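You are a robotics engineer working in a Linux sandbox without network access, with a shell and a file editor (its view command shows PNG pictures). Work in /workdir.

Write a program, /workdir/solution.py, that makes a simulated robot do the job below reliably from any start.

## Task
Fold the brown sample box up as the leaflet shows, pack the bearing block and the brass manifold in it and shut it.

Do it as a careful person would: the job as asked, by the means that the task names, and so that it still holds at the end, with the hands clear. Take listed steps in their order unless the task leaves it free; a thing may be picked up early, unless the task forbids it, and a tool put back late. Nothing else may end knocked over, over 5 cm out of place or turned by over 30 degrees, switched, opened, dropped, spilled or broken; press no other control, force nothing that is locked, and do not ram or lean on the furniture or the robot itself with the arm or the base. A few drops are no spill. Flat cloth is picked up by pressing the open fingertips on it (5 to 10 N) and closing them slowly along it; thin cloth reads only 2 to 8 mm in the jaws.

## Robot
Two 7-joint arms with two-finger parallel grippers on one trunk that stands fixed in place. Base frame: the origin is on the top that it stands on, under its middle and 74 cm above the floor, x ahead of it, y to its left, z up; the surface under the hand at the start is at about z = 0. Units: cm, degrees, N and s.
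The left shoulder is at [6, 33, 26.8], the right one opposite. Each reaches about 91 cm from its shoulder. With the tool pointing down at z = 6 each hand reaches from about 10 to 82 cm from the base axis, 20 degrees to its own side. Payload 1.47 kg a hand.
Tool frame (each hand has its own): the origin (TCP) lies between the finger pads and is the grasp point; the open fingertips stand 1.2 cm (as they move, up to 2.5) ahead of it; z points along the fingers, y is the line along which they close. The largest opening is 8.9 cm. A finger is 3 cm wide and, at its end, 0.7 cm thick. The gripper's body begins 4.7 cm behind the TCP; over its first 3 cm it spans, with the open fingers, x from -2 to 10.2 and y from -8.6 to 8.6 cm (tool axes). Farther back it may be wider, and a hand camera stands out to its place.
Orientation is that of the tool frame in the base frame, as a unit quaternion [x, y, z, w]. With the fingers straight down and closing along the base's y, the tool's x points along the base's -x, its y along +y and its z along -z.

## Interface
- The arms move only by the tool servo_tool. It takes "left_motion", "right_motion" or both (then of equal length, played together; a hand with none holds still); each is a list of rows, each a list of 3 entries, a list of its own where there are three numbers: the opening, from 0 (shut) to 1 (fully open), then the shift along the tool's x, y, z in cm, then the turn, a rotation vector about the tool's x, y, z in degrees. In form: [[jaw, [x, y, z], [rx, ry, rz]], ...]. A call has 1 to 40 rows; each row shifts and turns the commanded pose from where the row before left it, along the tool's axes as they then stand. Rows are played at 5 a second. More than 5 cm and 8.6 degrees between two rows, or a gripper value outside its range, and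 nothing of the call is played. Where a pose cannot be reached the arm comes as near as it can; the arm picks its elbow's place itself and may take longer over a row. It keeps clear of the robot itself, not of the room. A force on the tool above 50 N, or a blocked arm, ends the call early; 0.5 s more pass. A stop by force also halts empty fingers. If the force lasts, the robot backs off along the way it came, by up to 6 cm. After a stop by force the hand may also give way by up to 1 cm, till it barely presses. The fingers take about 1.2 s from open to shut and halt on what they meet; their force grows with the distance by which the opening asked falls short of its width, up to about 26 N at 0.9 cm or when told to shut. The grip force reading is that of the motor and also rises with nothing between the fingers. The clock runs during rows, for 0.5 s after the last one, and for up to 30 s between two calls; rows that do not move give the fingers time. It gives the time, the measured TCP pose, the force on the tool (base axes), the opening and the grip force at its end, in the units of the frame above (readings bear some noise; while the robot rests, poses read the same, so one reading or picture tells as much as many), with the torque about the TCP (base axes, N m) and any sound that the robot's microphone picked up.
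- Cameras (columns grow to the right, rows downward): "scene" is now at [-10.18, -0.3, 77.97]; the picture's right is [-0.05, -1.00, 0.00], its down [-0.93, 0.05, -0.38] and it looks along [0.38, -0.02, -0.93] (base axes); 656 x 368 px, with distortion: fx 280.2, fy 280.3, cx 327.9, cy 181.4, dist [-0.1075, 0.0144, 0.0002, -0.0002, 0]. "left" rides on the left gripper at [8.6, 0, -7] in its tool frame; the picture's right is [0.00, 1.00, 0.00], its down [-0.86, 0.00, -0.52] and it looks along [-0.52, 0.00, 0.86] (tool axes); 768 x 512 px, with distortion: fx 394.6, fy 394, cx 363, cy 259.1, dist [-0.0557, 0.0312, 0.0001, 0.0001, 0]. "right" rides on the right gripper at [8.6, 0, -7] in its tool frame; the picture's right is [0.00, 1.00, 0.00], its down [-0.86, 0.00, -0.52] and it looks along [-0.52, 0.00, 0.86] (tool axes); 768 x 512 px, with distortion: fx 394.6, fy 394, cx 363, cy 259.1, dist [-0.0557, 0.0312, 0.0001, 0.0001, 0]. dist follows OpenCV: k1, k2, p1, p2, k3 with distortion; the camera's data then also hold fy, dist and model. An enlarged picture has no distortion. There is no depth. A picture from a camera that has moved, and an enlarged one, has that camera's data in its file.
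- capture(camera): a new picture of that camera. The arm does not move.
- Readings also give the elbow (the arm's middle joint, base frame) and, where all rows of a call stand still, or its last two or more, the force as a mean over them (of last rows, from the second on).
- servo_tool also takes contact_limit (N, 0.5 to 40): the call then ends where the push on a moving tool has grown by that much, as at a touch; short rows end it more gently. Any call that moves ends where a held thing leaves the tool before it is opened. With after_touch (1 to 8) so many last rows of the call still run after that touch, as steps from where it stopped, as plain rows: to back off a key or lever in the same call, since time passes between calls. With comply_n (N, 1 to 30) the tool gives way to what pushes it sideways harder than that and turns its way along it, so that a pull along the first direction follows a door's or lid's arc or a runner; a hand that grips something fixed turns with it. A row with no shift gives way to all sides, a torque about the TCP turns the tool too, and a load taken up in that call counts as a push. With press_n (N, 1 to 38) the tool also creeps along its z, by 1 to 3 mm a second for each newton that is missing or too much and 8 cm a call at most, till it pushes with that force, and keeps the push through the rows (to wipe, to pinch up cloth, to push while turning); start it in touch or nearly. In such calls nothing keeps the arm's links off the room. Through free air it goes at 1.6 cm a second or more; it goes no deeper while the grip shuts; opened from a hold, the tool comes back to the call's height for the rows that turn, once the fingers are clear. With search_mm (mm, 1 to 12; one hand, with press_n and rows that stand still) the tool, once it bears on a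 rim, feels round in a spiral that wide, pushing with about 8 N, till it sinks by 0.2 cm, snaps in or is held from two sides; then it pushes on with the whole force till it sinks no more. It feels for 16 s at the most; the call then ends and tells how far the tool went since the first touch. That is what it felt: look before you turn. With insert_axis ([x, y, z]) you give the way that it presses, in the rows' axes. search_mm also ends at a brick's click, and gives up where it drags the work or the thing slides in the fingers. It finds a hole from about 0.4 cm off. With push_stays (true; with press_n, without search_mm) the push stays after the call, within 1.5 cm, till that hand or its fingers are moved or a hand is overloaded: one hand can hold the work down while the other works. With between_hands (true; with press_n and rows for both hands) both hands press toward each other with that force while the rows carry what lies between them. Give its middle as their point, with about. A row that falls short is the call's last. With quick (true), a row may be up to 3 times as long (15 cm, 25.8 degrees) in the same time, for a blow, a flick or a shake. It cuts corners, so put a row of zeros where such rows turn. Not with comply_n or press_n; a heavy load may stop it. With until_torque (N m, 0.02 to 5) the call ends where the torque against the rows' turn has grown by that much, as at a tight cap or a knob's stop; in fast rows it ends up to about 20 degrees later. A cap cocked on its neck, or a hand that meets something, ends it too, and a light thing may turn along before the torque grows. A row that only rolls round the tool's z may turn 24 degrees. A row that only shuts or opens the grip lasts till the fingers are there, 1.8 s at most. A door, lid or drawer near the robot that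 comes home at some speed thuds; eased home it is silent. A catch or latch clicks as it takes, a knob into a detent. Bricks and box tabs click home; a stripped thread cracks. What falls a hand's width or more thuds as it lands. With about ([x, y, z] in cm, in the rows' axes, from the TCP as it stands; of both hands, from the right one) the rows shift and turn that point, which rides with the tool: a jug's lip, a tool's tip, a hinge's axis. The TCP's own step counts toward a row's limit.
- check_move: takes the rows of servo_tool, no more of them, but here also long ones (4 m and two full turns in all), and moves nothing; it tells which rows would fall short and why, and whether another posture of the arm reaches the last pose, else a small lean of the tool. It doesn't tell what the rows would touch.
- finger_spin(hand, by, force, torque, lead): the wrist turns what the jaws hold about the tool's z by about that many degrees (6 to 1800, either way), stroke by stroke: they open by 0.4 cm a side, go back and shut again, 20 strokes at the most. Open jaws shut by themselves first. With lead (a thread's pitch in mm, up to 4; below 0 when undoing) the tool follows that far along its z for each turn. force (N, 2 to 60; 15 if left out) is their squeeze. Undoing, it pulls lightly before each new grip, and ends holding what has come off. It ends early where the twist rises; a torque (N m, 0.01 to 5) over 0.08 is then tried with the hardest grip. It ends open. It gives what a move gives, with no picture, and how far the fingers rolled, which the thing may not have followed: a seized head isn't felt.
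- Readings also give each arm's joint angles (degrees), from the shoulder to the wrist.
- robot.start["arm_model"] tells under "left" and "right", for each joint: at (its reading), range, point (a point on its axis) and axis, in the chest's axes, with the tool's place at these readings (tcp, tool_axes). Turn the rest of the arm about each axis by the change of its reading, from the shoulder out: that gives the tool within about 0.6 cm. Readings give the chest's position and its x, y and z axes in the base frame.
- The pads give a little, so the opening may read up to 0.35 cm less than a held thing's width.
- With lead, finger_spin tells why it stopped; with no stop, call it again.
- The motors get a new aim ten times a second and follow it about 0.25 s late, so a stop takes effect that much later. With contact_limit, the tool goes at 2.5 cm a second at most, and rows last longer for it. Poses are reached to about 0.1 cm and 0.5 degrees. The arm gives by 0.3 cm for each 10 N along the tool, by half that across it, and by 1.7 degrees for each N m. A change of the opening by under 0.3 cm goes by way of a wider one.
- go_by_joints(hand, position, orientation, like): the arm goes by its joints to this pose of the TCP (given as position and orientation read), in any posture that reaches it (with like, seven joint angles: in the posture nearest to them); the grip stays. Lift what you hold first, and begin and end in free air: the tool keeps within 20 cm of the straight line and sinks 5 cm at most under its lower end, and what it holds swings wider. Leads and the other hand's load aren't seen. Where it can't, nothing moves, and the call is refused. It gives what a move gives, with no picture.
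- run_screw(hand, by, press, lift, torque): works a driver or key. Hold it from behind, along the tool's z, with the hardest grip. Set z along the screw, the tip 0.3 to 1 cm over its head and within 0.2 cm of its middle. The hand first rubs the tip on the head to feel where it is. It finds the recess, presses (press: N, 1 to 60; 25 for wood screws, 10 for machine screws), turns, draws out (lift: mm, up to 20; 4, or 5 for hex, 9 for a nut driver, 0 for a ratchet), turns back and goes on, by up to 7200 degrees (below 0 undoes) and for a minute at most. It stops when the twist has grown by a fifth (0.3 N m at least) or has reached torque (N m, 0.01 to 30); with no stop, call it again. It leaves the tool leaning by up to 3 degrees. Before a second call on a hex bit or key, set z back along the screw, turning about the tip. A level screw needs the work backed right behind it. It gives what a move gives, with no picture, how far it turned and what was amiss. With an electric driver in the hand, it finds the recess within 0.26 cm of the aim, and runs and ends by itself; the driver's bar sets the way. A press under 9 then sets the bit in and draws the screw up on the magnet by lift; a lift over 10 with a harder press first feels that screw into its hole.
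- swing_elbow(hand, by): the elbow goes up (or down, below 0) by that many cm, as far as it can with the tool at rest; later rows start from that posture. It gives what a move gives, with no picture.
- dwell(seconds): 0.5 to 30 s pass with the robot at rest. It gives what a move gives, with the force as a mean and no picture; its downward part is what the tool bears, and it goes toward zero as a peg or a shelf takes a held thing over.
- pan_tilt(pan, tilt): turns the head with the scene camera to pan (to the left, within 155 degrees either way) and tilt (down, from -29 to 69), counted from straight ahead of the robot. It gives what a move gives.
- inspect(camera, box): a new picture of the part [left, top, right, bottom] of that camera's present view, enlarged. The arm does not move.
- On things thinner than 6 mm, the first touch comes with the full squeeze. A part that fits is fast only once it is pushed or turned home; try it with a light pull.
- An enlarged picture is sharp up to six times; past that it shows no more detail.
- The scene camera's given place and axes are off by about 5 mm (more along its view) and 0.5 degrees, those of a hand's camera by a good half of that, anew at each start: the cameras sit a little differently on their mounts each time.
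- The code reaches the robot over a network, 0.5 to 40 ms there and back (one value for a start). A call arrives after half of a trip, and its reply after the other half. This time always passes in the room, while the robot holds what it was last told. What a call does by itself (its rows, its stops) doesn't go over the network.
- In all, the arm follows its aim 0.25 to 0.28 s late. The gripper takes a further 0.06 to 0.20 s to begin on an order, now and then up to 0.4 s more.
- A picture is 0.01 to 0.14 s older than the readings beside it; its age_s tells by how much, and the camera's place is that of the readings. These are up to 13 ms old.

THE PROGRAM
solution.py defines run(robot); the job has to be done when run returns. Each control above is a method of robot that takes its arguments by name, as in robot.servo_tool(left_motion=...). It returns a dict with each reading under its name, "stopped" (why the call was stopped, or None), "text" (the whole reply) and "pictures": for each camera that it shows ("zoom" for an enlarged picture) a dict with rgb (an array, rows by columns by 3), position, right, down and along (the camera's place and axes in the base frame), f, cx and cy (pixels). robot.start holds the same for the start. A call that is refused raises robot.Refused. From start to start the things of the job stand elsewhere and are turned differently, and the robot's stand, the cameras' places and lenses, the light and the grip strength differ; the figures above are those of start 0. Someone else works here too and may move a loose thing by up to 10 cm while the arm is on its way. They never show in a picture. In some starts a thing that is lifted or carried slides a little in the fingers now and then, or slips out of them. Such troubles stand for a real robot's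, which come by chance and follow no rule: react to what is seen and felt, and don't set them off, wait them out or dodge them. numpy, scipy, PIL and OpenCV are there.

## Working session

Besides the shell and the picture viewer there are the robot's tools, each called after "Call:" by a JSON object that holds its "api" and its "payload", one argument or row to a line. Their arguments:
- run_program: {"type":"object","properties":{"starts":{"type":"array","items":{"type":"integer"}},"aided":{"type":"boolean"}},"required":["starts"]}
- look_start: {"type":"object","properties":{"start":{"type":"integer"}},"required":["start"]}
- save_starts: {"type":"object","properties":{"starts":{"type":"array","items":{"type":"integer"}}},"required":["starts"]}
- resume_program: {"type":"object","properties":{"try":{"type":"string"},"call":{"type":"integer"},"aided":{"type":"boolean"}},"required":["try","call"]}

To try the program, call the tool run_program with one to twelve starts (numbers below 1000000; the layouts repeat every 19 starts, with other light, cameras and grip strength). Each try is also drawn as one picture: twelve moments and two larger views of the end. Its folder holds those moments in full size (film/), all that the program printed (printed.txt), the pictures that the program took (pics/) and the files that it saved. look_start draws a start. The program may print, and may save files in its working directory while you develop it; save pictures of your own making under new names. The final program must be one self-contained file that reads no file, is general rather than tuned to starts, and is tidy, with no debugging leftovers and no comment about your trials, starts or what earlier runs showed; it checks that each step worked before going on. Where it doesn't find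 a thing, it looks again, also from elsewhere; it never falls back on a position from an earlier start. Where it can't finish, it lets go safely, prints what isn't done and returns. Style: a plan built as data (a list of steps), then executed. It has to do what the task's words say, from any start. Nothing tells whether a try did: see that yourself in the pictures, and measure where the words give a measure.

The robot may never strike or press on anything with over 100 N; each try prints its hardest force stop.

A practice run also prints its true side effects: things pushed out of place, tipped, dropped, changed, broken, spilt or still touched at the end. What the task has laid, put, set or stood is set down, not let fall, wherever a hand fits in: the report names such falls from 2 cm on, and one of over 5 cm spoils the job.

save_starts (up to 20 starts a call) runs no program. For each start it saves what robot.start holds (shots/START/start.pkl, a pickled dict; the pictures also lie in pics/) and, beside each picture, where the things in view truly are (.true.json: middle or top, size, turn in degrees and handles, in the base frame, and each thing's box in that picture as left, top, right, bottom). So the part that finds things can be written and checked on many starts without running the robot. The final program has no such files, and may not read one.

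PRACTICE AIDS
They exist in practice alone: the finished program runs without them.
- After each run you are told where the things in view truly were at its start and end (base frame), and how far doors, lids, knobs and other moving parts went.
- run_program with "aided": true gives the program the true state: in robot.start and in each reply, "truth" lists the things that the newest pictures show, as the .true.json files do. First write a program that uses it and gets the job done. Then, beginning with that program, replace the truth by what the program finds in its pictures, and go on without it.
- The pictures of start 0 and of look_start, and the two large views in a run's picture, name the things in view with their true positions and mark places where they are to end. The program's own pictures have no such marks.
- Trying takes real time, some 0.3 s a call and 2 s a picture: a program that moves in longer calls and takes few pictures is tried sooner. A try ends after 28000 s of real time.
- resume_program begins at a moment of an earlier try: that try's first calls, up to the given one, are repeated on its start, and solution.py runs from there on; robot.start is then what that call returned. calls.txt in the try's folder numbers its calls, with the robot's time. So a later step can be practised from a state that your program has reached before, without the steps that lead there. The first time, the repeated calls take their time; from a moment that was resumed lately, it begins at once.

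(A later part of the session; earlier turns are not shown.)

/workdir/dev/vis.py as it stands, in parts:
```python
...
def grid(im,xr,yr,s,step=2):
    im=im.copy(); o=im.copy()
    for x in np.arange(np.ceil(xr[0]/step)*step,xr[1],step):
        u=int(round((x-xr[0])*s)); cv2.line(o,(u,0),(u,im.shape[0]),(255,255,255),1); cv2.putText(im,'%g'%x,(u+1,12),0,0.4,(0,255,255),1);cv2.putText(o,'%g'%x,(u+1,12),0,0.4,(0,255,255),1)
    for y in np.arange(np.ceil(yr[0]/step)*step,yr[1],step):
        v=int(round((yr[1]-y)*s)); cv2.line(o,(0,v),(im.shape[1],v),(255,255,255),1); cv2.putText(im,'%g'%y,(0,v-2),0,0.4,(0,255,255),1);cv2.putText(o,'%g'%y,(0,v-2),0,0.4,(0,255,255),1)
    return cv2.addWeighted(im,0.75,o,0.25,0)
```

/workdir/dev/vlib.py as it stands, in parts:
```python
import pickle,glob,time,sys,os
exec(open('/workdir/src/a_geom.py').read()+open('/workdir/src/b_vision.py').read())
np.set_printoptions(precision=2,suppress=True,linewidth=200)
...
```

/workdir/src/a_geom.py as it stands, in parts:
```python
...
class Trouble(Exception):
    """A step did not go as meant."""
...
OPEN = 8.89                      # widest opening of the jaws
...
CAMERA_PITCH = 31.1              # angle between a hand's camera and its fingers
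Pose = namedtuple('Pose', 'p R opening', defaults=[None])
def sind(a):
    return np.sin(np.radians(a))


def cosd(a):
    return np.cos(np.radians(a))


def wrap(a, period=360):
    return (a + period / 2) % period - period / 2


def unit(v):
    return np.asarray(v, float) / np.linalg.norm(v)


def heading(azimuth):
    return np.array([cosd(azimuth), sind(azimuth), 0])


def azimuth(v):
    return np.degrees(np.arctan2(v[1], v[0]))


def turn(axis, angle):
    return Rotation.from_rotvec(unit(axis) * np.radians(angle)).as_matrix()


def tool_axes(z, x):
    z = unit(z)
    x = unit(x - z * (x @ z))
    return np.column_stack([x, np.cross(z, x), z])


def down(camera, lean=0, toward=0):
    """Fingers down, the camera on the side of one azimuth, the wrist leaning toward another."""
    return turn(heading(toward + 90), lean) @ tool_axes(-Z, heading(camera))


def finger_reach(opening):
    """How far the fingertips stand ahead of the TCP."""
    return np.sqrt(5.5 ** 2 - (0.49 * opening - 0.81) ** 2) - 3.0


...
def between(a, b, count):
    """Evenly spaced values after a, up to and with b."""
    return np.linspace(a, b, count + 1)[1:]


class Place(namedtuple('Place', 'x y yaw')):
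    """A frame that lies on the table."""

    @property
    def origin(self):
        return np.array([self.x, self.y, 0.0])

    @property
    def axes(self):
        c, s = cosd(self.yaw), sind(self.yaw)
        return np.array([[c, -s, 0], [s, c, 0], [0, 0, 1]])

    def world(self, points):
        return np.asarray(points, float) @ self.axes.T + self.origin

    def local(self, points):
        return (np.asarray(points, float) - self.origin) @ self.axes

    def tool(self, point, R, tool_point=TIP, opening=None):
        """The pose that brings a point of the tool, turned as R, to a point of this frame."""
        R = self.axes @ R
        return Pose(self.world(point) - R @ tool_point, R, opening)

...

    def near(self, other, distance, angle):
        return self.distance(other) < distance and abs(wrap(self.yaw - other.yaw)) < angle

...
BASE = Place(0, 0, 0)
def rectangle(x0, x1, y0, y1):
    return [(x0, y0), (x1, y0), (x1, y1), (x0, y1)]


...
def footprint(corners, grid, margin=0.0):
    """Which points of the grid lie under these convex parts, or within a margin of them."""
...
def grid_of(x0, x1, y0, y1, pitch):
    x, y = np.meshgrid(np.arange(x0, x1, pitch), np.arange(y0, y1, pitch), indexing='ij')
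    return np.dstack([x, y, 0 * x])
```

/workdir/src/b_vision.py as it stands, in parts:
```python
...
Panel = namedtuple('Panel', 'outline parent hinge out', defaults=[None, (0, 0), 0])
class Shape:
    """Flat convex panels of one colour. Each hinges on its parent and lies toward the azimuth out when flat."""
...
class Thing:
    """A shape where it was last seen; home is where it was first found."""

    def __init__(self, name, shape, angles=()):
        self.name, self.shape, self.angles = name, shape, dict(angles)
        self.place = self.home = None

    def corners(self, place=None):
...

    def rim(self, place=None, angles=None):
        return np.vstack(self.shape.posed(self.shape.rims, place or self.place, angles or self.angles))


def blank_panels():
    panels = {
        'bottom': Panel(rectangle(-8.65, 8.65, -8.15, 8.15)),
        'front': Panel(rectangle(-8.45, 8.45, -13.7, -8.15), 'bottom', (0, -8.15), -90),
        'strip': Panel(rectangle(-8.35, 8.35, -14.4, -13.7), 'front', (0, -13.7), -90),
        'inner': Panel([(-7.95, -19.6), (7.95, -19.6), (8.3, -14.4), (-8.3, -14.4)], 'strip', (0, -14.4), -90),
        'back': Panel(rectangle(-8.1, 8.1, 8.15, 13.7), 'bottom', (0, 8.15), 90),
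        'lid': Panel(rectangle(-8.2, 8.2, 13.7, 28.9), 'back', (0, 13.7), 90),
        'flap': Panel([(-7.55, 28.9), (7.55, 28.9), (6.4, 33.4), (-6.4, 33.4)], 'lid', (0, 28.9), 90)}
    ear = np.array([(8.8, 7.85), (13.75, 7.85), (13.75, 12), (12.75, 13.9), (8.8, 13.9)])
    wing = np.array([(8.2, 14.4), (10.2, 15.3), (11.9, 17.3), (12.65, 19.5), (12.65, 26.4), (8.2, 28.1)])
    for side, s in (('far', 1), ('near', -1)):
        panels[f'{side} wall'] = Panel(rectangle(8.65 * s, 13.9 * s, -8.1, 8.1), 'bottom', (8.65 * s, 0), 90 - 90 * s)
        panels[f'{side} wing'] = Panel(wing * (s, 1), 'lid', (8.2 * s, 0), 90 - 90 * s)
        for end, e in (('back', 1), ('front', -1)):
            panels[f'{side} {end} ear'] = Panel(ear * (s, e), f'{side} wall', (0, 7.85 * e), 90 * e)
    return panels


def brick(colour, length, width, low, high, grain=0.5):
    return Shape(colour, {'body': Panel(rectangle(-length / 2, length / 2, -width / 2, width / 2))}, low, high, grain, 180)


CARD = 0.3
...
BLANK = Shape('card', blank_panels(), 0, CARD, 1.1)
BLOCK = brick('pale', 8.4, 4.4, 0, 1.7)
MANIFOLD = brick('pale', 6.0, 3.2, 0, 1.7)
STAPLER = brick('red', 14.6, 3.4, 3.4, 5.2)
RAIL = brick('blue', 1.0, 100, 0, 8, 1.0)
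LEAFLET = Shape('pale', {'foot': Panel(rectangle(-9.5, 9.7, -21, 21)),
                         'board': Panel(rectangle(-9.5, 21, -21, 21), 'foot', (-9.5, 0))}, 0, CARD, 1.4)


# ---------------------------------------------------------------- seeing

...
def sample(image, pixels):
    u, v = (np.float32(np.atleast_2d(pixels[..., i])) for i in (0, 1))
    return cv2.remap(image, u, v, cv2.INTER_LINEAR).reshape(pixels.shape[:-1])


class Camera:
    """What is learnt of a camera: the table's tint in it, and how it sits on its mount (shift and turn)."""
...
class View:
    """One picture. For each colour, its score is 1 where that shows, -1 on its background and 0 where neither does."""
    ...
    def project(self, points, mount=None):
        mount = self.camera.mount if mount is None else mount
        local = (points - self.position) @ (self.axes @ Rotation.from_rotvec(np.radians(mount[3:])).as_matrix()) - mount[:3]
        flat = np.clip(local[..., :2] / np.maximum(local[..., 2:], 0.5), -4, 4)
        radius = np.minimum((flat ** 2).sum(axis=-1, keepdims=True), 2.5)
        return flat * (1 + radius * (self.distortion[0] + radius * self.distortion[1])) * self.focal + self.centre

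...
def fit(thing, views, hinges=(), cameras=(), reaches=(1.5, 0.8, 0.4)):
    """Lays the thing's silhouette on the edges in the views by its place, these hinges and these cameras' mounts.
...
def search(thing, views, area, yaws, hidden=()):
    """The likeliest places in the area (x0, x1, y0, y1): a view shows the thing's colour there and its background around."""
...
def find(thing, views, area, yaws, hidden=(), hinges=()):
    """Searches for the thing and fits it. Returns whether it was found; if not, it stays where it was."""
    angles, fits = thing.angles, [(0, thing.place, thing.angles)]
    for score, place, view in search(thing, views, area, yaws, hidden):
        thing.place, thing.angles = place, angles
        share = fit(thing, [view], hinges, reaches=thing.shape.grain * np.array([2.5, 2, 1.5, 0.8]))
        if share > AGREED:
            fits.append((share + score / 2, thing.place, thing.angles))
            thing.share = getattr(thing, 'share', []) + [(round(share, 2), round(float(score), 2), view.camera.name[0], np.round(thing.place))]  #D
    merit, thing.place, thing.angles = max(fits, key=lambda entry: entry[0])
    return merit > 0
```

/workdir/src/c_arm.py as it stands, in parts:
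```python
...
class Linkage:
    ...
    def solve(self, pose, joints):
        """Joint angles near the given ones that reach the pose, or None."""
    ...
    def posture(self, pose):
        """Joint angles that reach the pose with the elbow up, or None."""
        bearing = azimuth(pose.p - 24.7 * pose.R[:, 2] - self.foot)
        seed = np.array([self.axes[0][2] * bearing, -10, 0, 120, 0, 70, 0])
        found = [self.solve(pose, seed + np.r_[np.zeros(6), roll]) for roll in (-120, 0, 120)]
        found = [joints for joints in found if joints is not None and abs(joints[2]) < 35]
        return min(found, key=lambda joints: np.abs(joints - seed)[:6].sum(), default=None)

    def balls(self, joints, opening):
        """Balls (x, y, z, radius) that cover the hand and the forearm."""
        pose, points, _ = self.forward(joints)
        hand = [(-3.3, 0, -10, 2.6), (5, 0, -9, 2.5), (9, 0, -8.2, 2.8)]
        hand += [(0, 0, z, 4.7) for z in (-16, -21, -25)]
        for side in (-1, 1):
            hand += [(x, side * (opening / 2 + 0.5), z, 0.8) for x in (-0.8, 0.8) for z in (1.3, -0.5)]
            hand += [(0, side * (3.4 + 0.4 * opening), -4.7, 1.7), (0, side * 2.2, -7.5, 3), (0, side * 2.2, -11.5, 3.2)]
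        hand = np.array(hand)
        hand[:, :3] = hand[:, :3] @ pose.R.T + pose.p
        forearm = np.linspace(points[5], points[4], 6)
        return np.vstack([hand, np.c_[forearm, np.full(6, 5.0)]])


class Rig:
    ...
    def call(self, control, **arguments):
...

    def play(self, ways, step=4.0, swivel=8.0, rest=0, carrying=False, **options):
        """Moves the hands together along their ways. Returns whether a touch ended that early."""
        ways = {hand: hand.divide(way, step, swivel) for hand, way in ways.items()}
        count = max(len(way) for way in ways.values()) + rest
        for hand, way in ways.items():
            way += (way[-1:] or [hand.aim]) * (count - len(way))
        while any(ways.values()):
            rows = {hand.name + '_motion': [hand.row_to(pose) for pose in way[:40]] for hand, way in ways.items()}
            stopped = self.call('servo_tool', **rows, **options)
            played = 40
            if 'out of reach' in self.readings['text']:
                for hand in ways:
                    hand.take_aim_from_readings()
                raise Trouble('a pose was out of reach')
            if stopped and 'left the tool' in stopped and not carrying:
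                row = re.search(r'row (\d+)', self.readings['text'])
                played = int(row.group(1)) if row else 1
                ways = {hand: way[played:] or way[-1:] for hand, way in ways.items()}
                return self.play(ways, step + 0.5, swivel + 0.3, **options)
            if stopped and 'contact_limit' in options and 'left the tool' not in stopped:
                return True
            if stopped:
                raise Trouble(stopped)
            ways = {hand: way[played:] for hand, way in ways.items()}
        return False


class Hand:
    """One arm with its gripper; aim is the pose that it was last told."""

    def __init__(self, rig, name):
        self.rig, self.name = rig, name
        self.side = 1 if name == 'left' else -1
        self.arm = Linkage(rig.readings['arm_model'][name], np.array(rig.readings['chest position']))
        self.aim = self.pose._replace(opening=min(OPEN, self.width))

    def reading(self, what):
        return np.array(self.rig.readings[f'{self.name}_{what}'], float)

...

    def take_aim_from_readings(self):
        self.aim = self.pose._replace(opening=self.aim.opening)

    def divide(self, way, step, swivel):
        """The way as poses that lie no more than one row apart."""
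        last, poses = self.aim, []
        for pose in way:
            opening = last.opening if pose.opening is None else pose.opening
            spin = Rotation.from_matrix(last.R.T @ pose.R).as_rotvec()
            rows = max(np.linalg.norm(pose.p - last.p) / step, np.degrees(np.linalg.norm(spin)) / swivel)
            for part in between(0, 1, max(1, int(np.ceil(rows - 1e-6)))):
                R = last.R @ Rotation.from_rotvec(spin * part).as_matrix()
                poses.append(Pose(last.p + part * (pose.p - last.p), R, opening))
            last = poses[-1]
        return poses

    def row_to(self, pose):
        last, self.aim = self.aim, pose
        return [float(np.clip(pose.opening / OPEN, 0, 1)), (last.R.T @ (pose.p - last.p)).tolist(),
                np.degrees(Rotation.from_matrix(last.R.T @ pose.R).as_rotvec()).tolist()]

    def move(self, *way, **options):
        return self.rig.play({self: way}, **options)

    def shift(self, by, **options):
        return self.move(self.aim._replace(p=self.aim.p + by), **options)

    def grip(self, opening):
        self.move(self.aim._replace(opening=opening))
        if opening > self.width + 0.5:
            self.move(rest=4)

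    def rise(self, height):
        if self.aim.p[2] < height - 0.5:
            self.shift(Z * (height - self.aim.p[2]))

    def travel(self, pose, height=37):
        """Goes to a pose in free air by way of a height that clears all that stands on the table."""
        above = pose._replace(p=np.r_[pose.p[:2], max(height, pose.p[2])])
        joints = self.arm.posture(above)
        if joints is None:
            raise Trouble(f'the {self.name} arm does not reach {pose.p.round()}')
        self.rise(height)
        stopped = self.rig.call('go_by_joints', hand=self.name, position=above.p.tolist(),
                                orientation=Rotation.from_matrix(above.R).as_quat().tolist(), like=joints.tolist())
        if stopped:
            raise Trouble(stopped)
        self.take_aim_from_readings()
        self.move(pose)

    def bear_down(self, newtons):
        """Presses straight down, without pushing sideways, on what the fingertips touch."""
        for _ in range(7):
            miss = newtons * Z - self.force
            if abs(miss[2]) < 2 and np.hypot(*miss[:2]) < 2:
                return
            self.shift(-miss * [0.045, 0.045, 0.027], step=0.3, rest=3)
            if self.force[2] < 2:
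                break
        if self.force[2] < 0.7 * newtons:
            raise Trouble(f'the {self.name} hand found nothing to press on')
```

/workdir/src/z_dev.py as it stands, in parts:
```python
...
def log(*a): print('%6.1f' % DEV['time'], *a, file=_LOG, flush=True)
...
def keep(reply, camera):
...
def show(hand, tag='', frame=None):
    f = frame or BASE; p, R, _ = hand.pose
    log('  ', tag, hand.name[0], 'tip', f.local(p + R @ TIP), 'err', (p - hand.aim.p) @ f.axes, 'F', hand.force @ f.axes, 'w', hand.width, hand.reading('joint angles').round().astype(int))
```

View /workdir/v/a.png

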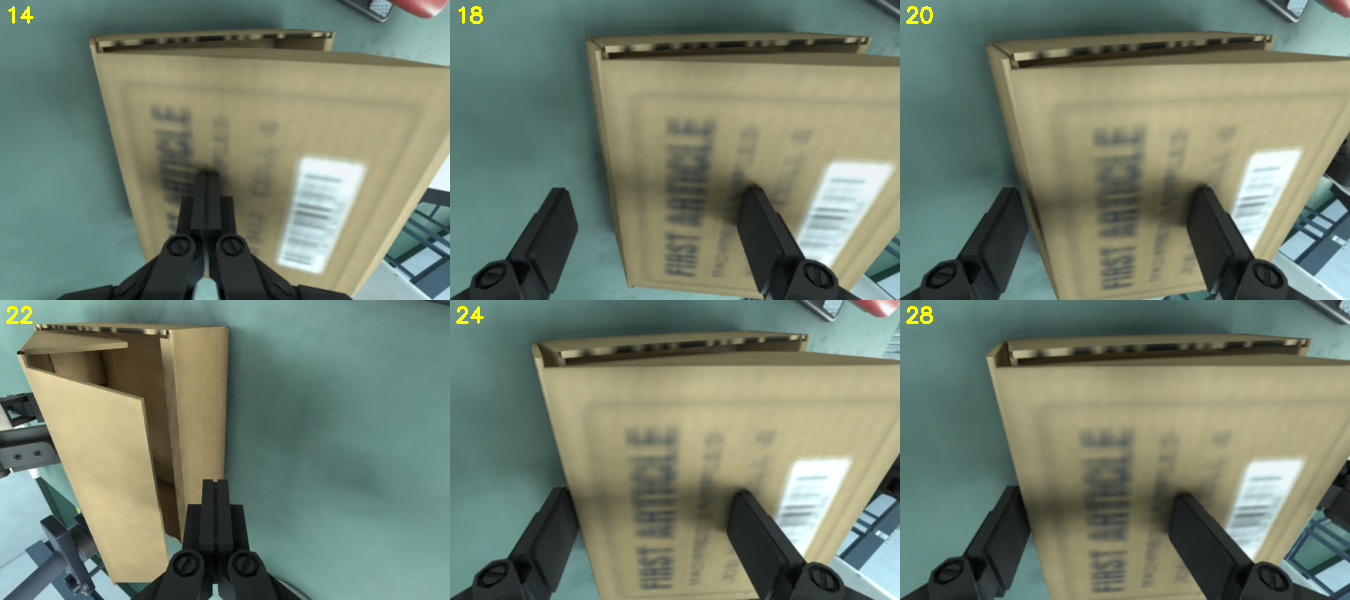

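```bash
cd /workdir; python3 - <<'E'
s=open('src/c_arm.py').read()
s=s.replace("forearm = np.linspace(points[5], points[4], 6)","forearm = np.linspace(points[5], points[3], 6)[:4]").replace("np.full(6, 5.0)","np.full(4, 5.0)")
s=s.replace('''    def balls(self, joints, opening):''','''    def follow(self, poses, joints):
        """The joint angles all along the poses, starting from these, or None where one is out of reach."""
        along = []
        for pose in poses:
            joints = None if joints is None else self.solve(pose, joints)
            if joints is None or abs(joints[2]) > 50:
                return None
            along.append(joints)
        return along

    def balls(self, joints, opening):''')
i=s.index("    def play(self"); j=s.index("class Hand:")
s=s[:i]+'''    def play(self, ways, step=4.5, swivel=8.0, rest=0, carrying=False, **options):
        """Moves the hands together along their ways. Returns whether a touch ended that early."""
        ways = {hand: divide([hand.aim, *way], step, swivel) for hand, way in ways.items()}
        count = max(len(way) for way in ways.values()) + rest
        for hand, way in ways.items():
            way += (way[-1:] or [hand.aim]) * (count - len(way))
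        while any(ways.values()):
            aims = {hand: [hand.aim] for hand in self.hands}
            rows = {f'{hand.name}_motion': [hand.row_to(pose) for pose in way[:40]] for hand, way in ways.items()}
            stopped = self.call('servo_tool', **rows, **options)
            if 'out of reach' in self.readings['text']:
                for hand in ways:
                    hand.take_aim_from_readings()
                raise Trouble('a pose was out of reach')
            if stopped and 'left the tool' in stopped:
                if carrying:
                    raise Trouble('what was held slipped from the fingers')
                row = re.search(r'row (\\d+)', self.readings['text'])
                aims.update({hand: way[int(row.group(1)) if row else 1:] or way[-1:] for hand, way in ways.items()})
                return self.play(aims, step + 0.1, swivel + 0.1, **options)
            if stopped and 'contact_limit' in options:
                return True
            if stopped:
                raise Trouble(stopped)
            ways = {hand: way[40:] for hand, way in ways.items()}
        return False


'''+s[j:]
i=s.index("    def divide(self"); j=s.index("    def row_to(")
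s=s[:i]+s[j:]
i=s.index("    def grip(self"); j=s.index("    def bear_down(")
s=s[:i]+'''    def grip(self, opening):
        self.move(self.aim._replace(opening=opening))
        if opening > self.width + 0.5:
            self.move(rest=4)

    def travel(self, pose, height=37):
        """Goes to a pose in free air by way of a height that clears what stands on the table."""
        risen, above = raised(self.aim, height), raised(pose, height)
        joints = self.reading('joint angles')
        if abs(joints[2]) < 30 and self.arm.follow(divide([self.aim, risen, above, pose], 8, 20), joints):
            self.move(risen, above, pose)
            return
        joints = self.arm.posture(above)
        if joints is None:
            raise Trouble(f'the {self.name} arm does not reach {pose.p.round()}')
        self.move(risen)
        stopped = self.rig.call('go_by_joints', hand=self.name, position=above.p.tolist(),
                                orientation=Rotation.from_matrix(above.R).as_quat().tolist(), like=joints.tolist())
        if stopped:
            raise Trouble(stopped)
        self.take_aim_from_readings()
        self.move(pose)

'''+s[j:]
s=s.replace('''        self.aim = self.pose._replace(opening=min(OPEN, self.width))
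''','''        self.aim = self.pose._replace(opening=min(OPEN, self.width))
        self.pressing = None
''')
s=s.replace('''    def take_aim_from_readings(self):''','''    def at(self, tool_point):
        return self.pose.p + self.pose.R @ tool_point

    def take_aim_from_readings(self):''')
open('src/c_arm.py','w').write(s)

g=open('src/a_geom.py').read()
g=g.replace('''class Place(namedtuple''','''def raised(pose, height):
    return pose._replace(p=np.r_[pose.p[:2], max(height, pose.p[2])])


def backed(pose, distance):
    return pose._replace(p=pose.p - distance * pose.R[:, 2])


def divide(way, step, swivel):
    """The way after its first pose, as poses that lie no more than a step and a swivel apart."""
    last, poses = way[0], []
    for pose in way[1:]:
        opening = last.opening if pose.opening is None else pose.opening
        spin = Rotation.from_matrix(last.R.T @ pose.R).as_rotvec()
        rows = max(np.linalg.norm(pose.p - last.p) / step, np.degrees(np.linalg.norm(spin)) / swivel)
        for part in between(0, 1, max(1, int(np.ceil(rows - 1e-6)))):
            R = last.R @ Rotation.from_rotvec(spin * part).as_matrix()
            poses.append(Pose(last.p + part * (pose.p - last.p), R, opening))
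        last = poses[-1]
    return poses


def through(keys, count):
    """Rows of values that run evenly through the key rows, count of them from each to the next."""
    return [row for a, b in zip(keys, keys[1:]) for row in between(a, b, count)]


class Place(namedtuple''')
g=g.replace('''    def near(self''','''    def moved(self, x, y, yaw=0):
        return Place(*self.world((x, y, 0))[:2], self.yaw + yaw)

    def near(self''')
open('src/a_geom.py','w').write(g)

v=open('src/b_vision.py').read()
v=v.replace("'bottom': Panel(rectangle(-8.65, 8.65, -8.15, 8.15)),","'bottom': Panel(rectangle(-8.65, 8.65, -8.15, 8.15), None, (0, 8.15), -90),")
v=v.replace("8.15, 13.7), 'bottom', (0, 8.15), 90)","8.15, 13.7), None, (0, 8.15), 90)")
v=v.replace('''    def __init__(self, name, shape, angles=()):
        self.name, self.shape, self.angles = name, shape, dict(angles)
        self.place = self.home = None
''','''    def __init__(self, name, shape, angles=(), place=None):
        self.name, self.shape, self.angles = name, shape, dict(angles)
        self.place = self.home = place
''')
v=v.replace('''    def rim(self, place=None''','''    def swept(self, to):
        """Points whose hull covers the thing on its straight way to a place."""
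        return np.vstack([part for share in (0, 0.33, 0.67, 1) for part in self.corners(self.place.toward(to, share))])

    def rim(self, place=None''')
v=v.replace('''                         'board': Panel(rectangle(-9.5, 21, -21, 21), 'foot', (-9.5, 0))}, 0, CARD, 1.4)
''','''                         'board': Panel(rectangle(-9.5, 21, -21, 21), 'foot', (-9.5, 0))}, 0, CARD, 1.4)
POST = brick('pale', 10, 9, 0, 70, 5)
FOOT = Shape('pale', {'body': Panel([7 * heading(azimuth)[:2] for azimuth in range(0, 360, 45)])}, 0, 20, 3)
''')
v=v.replace('''    angles, fits = thing.angles, [(0, thing.place, thing.angles)]
    for score, place, view in search(thing, views, area, yaws, hidden):
        thing.place, thing.angles = place, angles
''','''    yaw, angles, fits = (thing.place or BASE).yaw, thing.angles, [(0, thing.place, thing.angles)]
    for score, place, view in search(thing, views, area, yaws, hidden):
        thing.place, thing.angles = place._replace(yaw=yaw + wrap(place.yaw - yaw, thing.shape.period)), angles
''')
open('src/b_vision.py','w').write(v)
E
cat > src/d_table.py <<'E'
# ---------------------------------------------------------------- the table

LOOKOUTS = [(33, 42, 56), (60, 17, 54), (44, 58, 50), (28, 18, 56)]    # of the left camera; the right one's are mirrored
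REACHED = (-10, 72, -70, 75)                                           # the area that is searched


class Table:
    """What is known of the table and of the things on it."""

    def __init__(self, rig):
        self.rig = rig
        self.cameras = {name: Camera(name) for name in ('scene', 'left', 'right')}
        self.leaflet, self.rail, self.box = Thing('leaflet', LEAFLET, {'board': 60}), Thing('rail', RAIL), Thing('box', BLANK)
        self.loose = Thing('stapler', STAPLER), Thing('bearing block', BLOCK), Thing('manifold', MANIFOLD)
        self.stapler, self.block, self.manifold = self.loose
        self.things = [self.leaflet, self.rail, self.box, *self.loose]
        self.stand = [Thing('post', POST, place=BASE)]
        self.stand += [Thing('foot', FOOT, place=Place(*hand.arm.foot[:2], 0)) for hand in rig.hands]
        self.grid = grid_of(-20, 80, -80, 100, 1)
        self.bare = np.zeros(self.grid.shape[:2], bool)

    def views(self, *names):
        replies = {name: self.rig.robot.capture(camera=name) for name in names}
        for name in names: keep(replies[name], name)  #D
        return [View(self.cameras[name], reply['pictures'][name]) for name, reply in replies.items()]

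    def look_out(self, hand, lookout=LOOKOUTS[0]):
        """Lifts the hand out of the way, its camera looking straight down."""
        R = down(0) @ turn(Y, CAMERA_PITCH)
        hand.travel(BASE.tool(np.multiply(lookout, (1, hand.side, 1)), R, CAMERA, 0))

    def survey(self, wanted, at_least=1):
        """Finds these things, looking from more places for as long as one of them is missing."""
        views, missing = [], [thing for thing in self.things if thing in wanted]
        for count, lookout in enumerate(LOOKOUTS, 1):
            for hand in sorted(self.rig.hands, key=lambda hand: -hand.side * hand.aim.p[1]):
                self.look_out(hand, lookout)
            views += self.views('left', 'right', 'scene') if count == 1 else self.views('left', 'right')
            for thing in missing[:] if count >= at_least else []:
                yaws = range(-75, 76, 4) if thing in (self.leaflet, self.rail) else range(0, thing.shape.period, 8)
                if find(thing, views, REACHED, yaws, self.hiding(thing, missing)):
                    if thing not in self.loose:
                        fit(thing, views)
                    thing.home = thing.home or thing.place
                    missing.remove(thing)
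                    told(thing)  #D
            if not missing:
                break
        for view in views:
            self.bare |= sample(view.scores['table'], view.project(self.grid)) > 0.7
        for thing in (self.leaflet, *self.loose):
            if thing.place:
                self.bare |= footprint(thing.corners(), self.grid, 2)
        if missing:
            raise Trouble('could not find the ' + ' and the '.join(thing.name for thing in missing))

    def hiding(self, thing, missing=()):
        """The things that could be taken for this one."""
        others = [self.leaflet, self.block, self.manifold] if thing in self.loose else []
        return self.stand[1:] + [other for other in others if other is not thing and other not in missing]

    def follow(self, thing, views, hinges=()):
        """Fits the thing near where it was last seen. Returns whether it was found there."""
        place, angles = thing.place, thing.angles
        share = fit(thing, views, hinges, reaches=(1.2, 0.7, 0.4))
        if share < 0.8 or (thing in self.loose and not thing.place.near(place, 1, 10)):
            thing.place, thing.angles = place, angles
            yaws = place.yaw + (np.arange(-90, 90, 10) if thing in self.loose else np.arange(-40, 41, 4))
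            area = place.x - 14, place.x + 14, place.y - 14, place.y + 14
            if not find(thing, views, area, yaws, self.hiding(thing), hinges):
                log('   LOST', thing.name, '%.2f' % share)  #D
                return False
            fit(thing, views, hinges, reaches=(0.7, 0.4))
        told(thing, share)  #D
        return True

    def solids(self, but=None, also=()):
        """The sides of the convex parts of all things but one, and where each part's sides begin."""
        parts = list(also)
        for thing in self.things + self.stand:
            if thing is not but and thing.place:
                corners = thing.corners()
                parts += [np.vstack([corners[0], corners[0] * (1, 1, 0)])] if len(corners) == 1 else corners
        if but is not self.leaflet:
            parts.append(self.leaflet.place.world([(x, y, z) for y in (-13, 13) for x, z in ((-9.5, 0), (9.7, 0), (5, 25))]))
        sides = [ConvexHull(part).equations for part in parts]
        return np.vstack(sides), np.cumsum([0] + [len(part) for part in sides[:-1]])

    def clearance(self, hand, way, solids, load=()):
        """How near the arm, and balls given in its tool frame, come to the solids along the way; -inf if out of reach."""
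        poses = way[:1] + divide(way, 5, 20)
        postures = hand.arm.follow(poses, hand.arm.posture(poses[0]))
        if postures is None:
            return -np.inf
        balls = [hand.arm.balls(joints, pose.opening) for joints, pose in zip(postures, poses)]
        balls += [np.r_[pose.p + pose.R @ ball[:3], ball[3]] for pose in poses for ball in load]
        balls, (sides, starts) = np.vstack(balls), solids
        return (np.maximum.reduceat(balls[:, :3] @ sides[:, :3].T + sides[:, 3], starts, axis=1).min(axis=1) - balls[:, 3]).min()

    def spots(self, thing, zones, margin, turns=(0,)):
        """The places on the bare table where the thing keeps a margin to all zones, the nearest first."""
        room = cv2.distanceTransform(np.uint8(self.bare & ~footprint(zones, self.grid)), cv2.DIST_L2, 5)
        spots = []
        for yaw in thing.place.yaw + np.array(turns):
            outline = np.unique(np.int32(np.round(thing.rim(Place(0, 0, yaw))[::3, 0, :2])), axis=0)
            least = np.min([np.roll(room, -offset, axis=(0, 1)) for offset in outline], axis=0)
            spots += [Place(x, y, yaw) for x, y, _ in self.grid[::2, ::2][least[::2, ::2] > margin]]
        return sorted(spots, key=lambda spot: spot.distance(thing.place) + 0.05 * abs(spot.yaw - thing.place.yaw))


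def first_clear(options, what, wanted=1.0, least=-0.2):
    """Of (clearance, choice) pairs, the first choice that leaves the wanted room, else the roomiest."""
    best = least, None
    for clearance, choice in options:
        if clearance > wanted:
            return choice
        if clearance > best[0]:
            best = clearance, choice
    if best[1] is None:
        raise Trouble(f'found no way to {what}')
    log('   tight %.2f to' % best[0], what)  #D
    return best[1]


E
sed -i "s/^CAMERA_PITCH = 31.1 .*/CAMERA = np.array([8.6, 0, -7])  # a hand's camera, in the tool frame\nCAMERA_PITCH = 31.1              # angle between that camera and the fingers/" src/a_geom.py
cat > src/e_moves.py <<'E'
# ---------------------------------------------------------------- moving things about

Carry = namedtuple('Carry', 'hand grasp way target')


class Mover:
    """Carries, slides, drags and pushes the things of the table."""

    def __init__(self, rig, table):
        self.rig, self.table = rig, table

    def hands_near(self, place):
        return sorted(self.rig.hands, key=lambda hand: np.linalg.norm(hand.arm.foot - place.origin))

    def make_room_for(self, hand):
        other, = set(self.rig.hands) - {hand}
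        if other.aim.p[2] < 40 or other.side * other.aim.p[1] < 35:
            self.table.look_out(other)

    def carries(self, thing, targets, floor, routes, also):
        """Ways to carry the thing to one of the targets, each with its clearance; upright grasps and low ways first."""
        table = self.table
        solids, later = table.solids(thing), table.solids(thing, also)
        length, width, _ = np.ptp(thing.corners(BASE)[0], axis=0)
        wide, loose = min(OPEN, width + 3), width + (1.4 if floor else 3)
        grasps = []
        for lean, hand, camera in product((0, -20, 15), self.hands_near(thing.place), (0, 180)):
            R = down(camera, lean, camera)
            tcp = (0, 0, 0.25 + finger_reach(width) * cosd(lean) + 1.5 * abs(sind(lean)))
            grasp = thing.place.tool(tcp, R, np.zeros(3), wide)
            room = table.clearance(hand, [raised(grasp, 37), grasp], solids)
            if room > -0.2:
                grasps.append((room, hand, R, tcp, grasp))
        for target, (room, hand, R, tcp, grasp) in product(targets, grasps):
            if not 20 < np.linalg.norm(target.origin - hand.arm.foot) < 72:
                continue
            end = target.tool(tcp + floor * Z, R, np.zeros(3), loose)
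            room = min(room, table.clearance(hand, [raised(end, 30), end], later))
            load = [np.r_[R.T @ (np.array([x, 0, width / 2]) - tcp), width / 2] for x in np.linspace(-1, 1, 5) * (length - width) / 2]
            for lift, route in product((4, 8, 12, 17, 22, 30), routes) if room > -0.2 else ():
                way = [grasp.p[:2], *route, end.p[:2]]
                turns = [grasp.R] + [end.R] * (len(way) - 1)
                way = [Pose(np.r_[xy, tcp[2] + lift], turned, width) for xy, turned in zip(way, turns)]
                on_way = table.clearance(hand, way, solids, load)
                yield min(room, on_way - 0.5), Carry(hand, grasp, way + [end], target)
                if on_way > 1.5 or (on_way == -np.inf and lift > 12):
                    break

    def carry(self, thing, targets, floor=0.0, routes=((),), also=()):
        """Picks the thing up and sets it down at the first target that can be reached."""
        table, hand = self.table, None
        for _ in range(4):
            planned = thing.place
            carry = first_clear(self.carries(thing, targets, floor, routes, also), f'carry the {thing.name}')
            hover = raised(carry.grasp, 15)
            if hand is carry.hand and np.linalg.norm(hand.aim.p - hover.p) < 2 and np.trace(hand.aim.R.T @ hover.R) > 2.9:
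                break
            hand = carry.hand
            self.make_room_for(hand)
            hand.travel(hover)
            if not table.follow(thing, table.views(hand.name)):
                table.survey([thing])
        else:
            raise Trouble(f'the {thing.name} does not stay where it is seen')
        *way, end = carry.way
        log('   carry', thing.name, hand.name, np.array(carry.target), 'lift %.0f' % way[0].p[2], len(way), 'z', end.R[:, 2])  #D
        hand.move(hover, raised(carry.grasp, carry.grasp.p[2] + thing.corners(BASE)[0][:, 2].max() + 1))
        if hand.move(carry.grasp, contact_limit=12):
            raise Trouble(f'the fingers met something on their way to the {thing.name}')
        hand.grip(0)
        if not -0.7 < hand.width - way[0].opening < 1.0:
            raise Trouble(f'the {thing.name} is not in the fingers')
        hand.move(*(pose._replace(opening=0) for pose in way), raised(end, end.p[2] + 1.5)._replace(opening=0), step=3, carrying=True)
        hand.shift(-1.6 * Z, step=0.4, contact_limit=5, carrying=True)
        hand.grip(end.opening)
        thing.place = carry.target
        hand.move(raised(hand.aim, 15))
        if not table.follow(thing, table.views(hand.name)) or thing.place.distance(carry.target) > 3:
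            raise Trouble(f'the {thing.name} does not lie where it was put')

    def slides(self, target):
        """Grips on a side edge of the leaflet's board from which it can be slid to the target."""
        table, leaflet = self.table, self.table.leaflet
        slope = np.array([cosd(60), 0, sind(60)])
        everything, others = table.solids(), table.solids(leaflet)
        for (tilt, height), hand, camera in product(((20, 15), (45, 15), (45, 26), (65, 26)), self.rig.hands, (1, -1)):
            R = tool_axes(-hand.side * cosd(tilt) * Y - sind(tilt) * slope, camera * slope)
            point = np.array([-9.5, hand.side * 20, CARD / 2]) + height * slope
            grip, end = (place.tool(point, R, np.zeros(3), 5.5) for place in (leaflet.place, target))
            way = [raised(backed(grip, 8), 40), backed(grip, 8), grip]
            room = min(table.clearance(hand, way, everything),
                       table.clearance(hand, [grip, end, backed(end, 8), raised(backed(end, 8), 40)], others))
            yield room, (hand, point, R)

    def slide_leaflet(self, target):
        """Slides the leaflet by a side edge of its board."""
        table, leaflet = self.table, self.table.leaflet
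        hand, point, R = first_clear(self.slides(target), 'slide the leaflet')
        log('   slide', hand.name, point, R[:, 2], R[:, 0], np.array(target))  #D
        self.make_room_for(hand)

        def grip_at(place, opening=None):
            return place.tool(point, R, np.zeros(3), opening)

        hand.travel(backed(grip_at(leaflet.place, 5.5), 8), 40)
        seen = leaflet.place
        if not table.follow(leaflet, table.views(hand.name, 'scene')) or not leaflet.place.near(seen, 3, 10):
            raise Trouble('the leaflet is not where it was')
        hand.move(backed(grip_at(leaflet.place), 4), grip_at(leaflet.place), step=2)
        hand.grip(0)
        if not 0.1 < hand.width < 1:
            raise Trouble('the leaflet is not in the fingers')
        distance = leaflet.place.distance(target)
        way = [grip_at(leaflet.place.toward(target, part)) for part in between(0, 1, int(distance) + 3)]
        hand.move(*way[:-2], carrying=True)
        if hand.move(*way[-2:], contact_limit=4, carrying=True):
            hand.shift(-0.2 * unit(target.origin - leaflet.place.origin))
        hand.grip(5.5)
        leaflet.place = target
        hand.move(backed(hand.aim, 8))
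        if not table.follow(leaflet, table.views(hand.name, 'scene')) or not leaflet.place.near(target, 2, 6):
            raise Trouble('the leaflet did not go along')
        table.look_out(hand)

    def pressed_spots(self, hand, target):
        """Where the hand could press on flat card to drag the box, with its tool's turn and the card's width around."""
        box, spots = self.table.box, []
        flat = [(0, 0, 8), (0, -4, 8), (0, 21, 8), (0, 25, 8), (5, 2, 3.5), (5, 20, 3.5), (-5, 2, 3.5), (-5, 20, 3.5)]
        if not box.angles:
            flat += [(0, -12, 7), (0, 11, 8), (7, -3, 6), (7, 5, 6), (6.5, 22, 6), (10.5, 0, 3), (10.5, 8, 3), (9.5, 23, 3)]
        for (x, y, width), lean in product(flat, (0, 12)):
            point = box.place.world((x, y, 0))
            toward = azimuth(unit(point) + unit(point - hand.arm.foot))
            R = box.place.axes.T @ down(wrap(box.place.yaw - target.yaw) / 2, lean, toward)
            if np.linalg.norm(point) > 11 and np.linalg.norm(point - hand.arm.foot) > 19:
                spots.append(((x, y, 0), R, width - 0.2 * lean))
        return spots

    def drags(self, target):
        """Ways to drag the box toward the target, with both hands or else with one; the longest and firmest first."""
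        table, box = self.table, self.table.box
        solids, choices = table.solids(box), []
        left, right = ([(hand, *spot) for spot in self.pressed_spots(hand, target)] for hand in self.rig.hands)
        for a, b in product(left, right):
            apart = box.place.world(a[1]) - box.place.world(b[1])
            if apart[1] > 14 and a[1][1] - b[1][1] > 19:
                choices.append((20 + min(a[3], b[3]) + 0.1 * (a[1][1] - b[1][1]) + 0.1 * (a[3] + b[3]), [a, b]))
        choices += [(spot[3] - 0.2 * np.hypot(spot[1][0], spot[1][1] - 7), [spot]) for spot in left + right]
        rooms = {}
        for _, presses in sorted(choices, key=lambda choice: -choice[0]):
            goal = target if len(presses) == 2 else target._replace(yaw=box.place.yaw)
            travel = max(np.linalg.norm(goal.world(point) - box.place.world(point)) for _, point, _, _ in presses)
            goal = box.place.toward(goal, min(1, 2.5 * min(press[3] for press in presses) / max(travel, 0.1)))
            for hand, point, R, _ in presses:
                if (hand, id(R)) not in rooms:
                    start, end = (place.tool(point + 0.5 * Z, R, opening=0) for place in (box.place, goal))
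                    rooms[hand, id(R)] = table.clearance(hand, [raised(start, 22), start, end], solids)
            yield min(rooms[hand, id(R)] for hand, _, R, _ in presses), (presses, goal)

    def drag_box(self, target, distance=0.6, angle=1.5):
        """Drags the open box over the table under pressing fingertips. Returns the last views of it."""
        table, box, views = self.table, self.table.box, []
        for _ in range(12):
            if box.place.near(target, distance, angle):
                return views
            presses, goal = first_clear(self.drags(target), 'drag the box')
            log('   drag', [(h.name, p, R[:, 2].round(1)) for h, p, R, _ in presses], np.array(goal))  #D
            hands, planned = [press[0] for press in presses], box.place

            def ways(place, *heights):
                return {hand: [place.tool(point + (z + 1.4 * np.hypot(*R[:2, 2]) / 2) * Z, R, opening=0) for z in heights]
                        for hand, point, R, _ in presses}

            if len(hands) == 1:
                self.make_room_for(hands[0])
            hovers = ways(planned, 16)
            if any(np.linalg.norm(hand.aim.p - way[0].p) > 3 for hand, way in hovers.items()):
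                for hand in sorted(hands, key=lambda hand: hand.side * (hand.aim.p[1] - hovers[hand][0].p[1])):
                    hand.travel(hovers[hand][0], 37 if hand.aim.p[2] > 30 else 18)
                self.see_box(table.views(*(hand.name for hand in hands), 'scene'))
                if not box.place.near(planned, 2, 6):
                    continue
            self.rig.play(ways(box.place, 3, 1, CARD, CARD - 0.4), rest=1)
            steps = int(max(box.place.distance(goal), 0.25 * abs(goal.yaw - box.place.yaw))) + 2
            along = [ways(box.place.toward(goal, part / DRAG_YIELD), CARD - 0.4) for part in between(0, 1, steps)]
            self.rig.play({hand: [way[hand][0] for way in along] for hand in hands}, rest=1)
            for hand in hands: show(hand, 'dragged')  #D
            self.rig.play({hand: [raised(hand.aim, 3.5), raised(hand.aim, 18.5)] for hand in hands})
            box.place = goal
            views = table.views(*(hand.name for hand in hands), 'scene')
            self.see_box(views)
        raise Trouble('the box did not come to its place')

    def see_box(self, views, hinges=()):
        if not self.table.follow(self.table.box, views, hinges):
            raise Trouble('lost sight of the box')

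    def pushes(self, toward, distance):
        """Ways to push the shut box toward an azimuth of its own frame with the spread fingers."""
        table, box, way_of = self.table, self.table.box, heading(toward)
        everything, others = table.solids(), table.solids(box)
        for lean, hand, camera in product((0, 15), self.hands_near(box.place), (toward, toward + 180)):
            R = down(camera, lean, toward + 180)
            behind, end = (box.place.tool(way_of * (along - 10.2) + 1.5 * Z, R, finger_reach(OPEN) * Z, OPEN)
                           for along in (-1.5, distance))
            yield min(table.clearance(hand, [raised(behind, 30), behind], everything),
                      table.clearance(hand, [behind, end, raised(end, 30)], others)), (hand, behind, end)

    def push_box(self, target):
        table, box = self.table, self.table.box
        for axis in (1, 0):
            distance = box.place.local(target.origin)[axis]
            if abs(distance) > 1:
                toward = azimuth(np.sign(distance) * np.eye(3)[axis])
                hand, behind, end = first_clear(self.pushes(toward, abs(distance)), 'push the box aside', 0.6)
                self.make_room_for(hand)
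                hand.travel(raised(behind, 10))
                hand.move(behind, end, step=1.2)
                hand.move(raised(hand.aim._replace(p=end.p + unit(behind.p - end.p)), 0), raised(end, 22))
                box.place = box.place.moved(*(distance * np.eye(2)[axis]))
                self.see_box(table.views(hand.name, 'scene'))


DRAG_YIELD = 0.85                # share of the fingers' way that the card goes along


E
```

```text
(no output)
```

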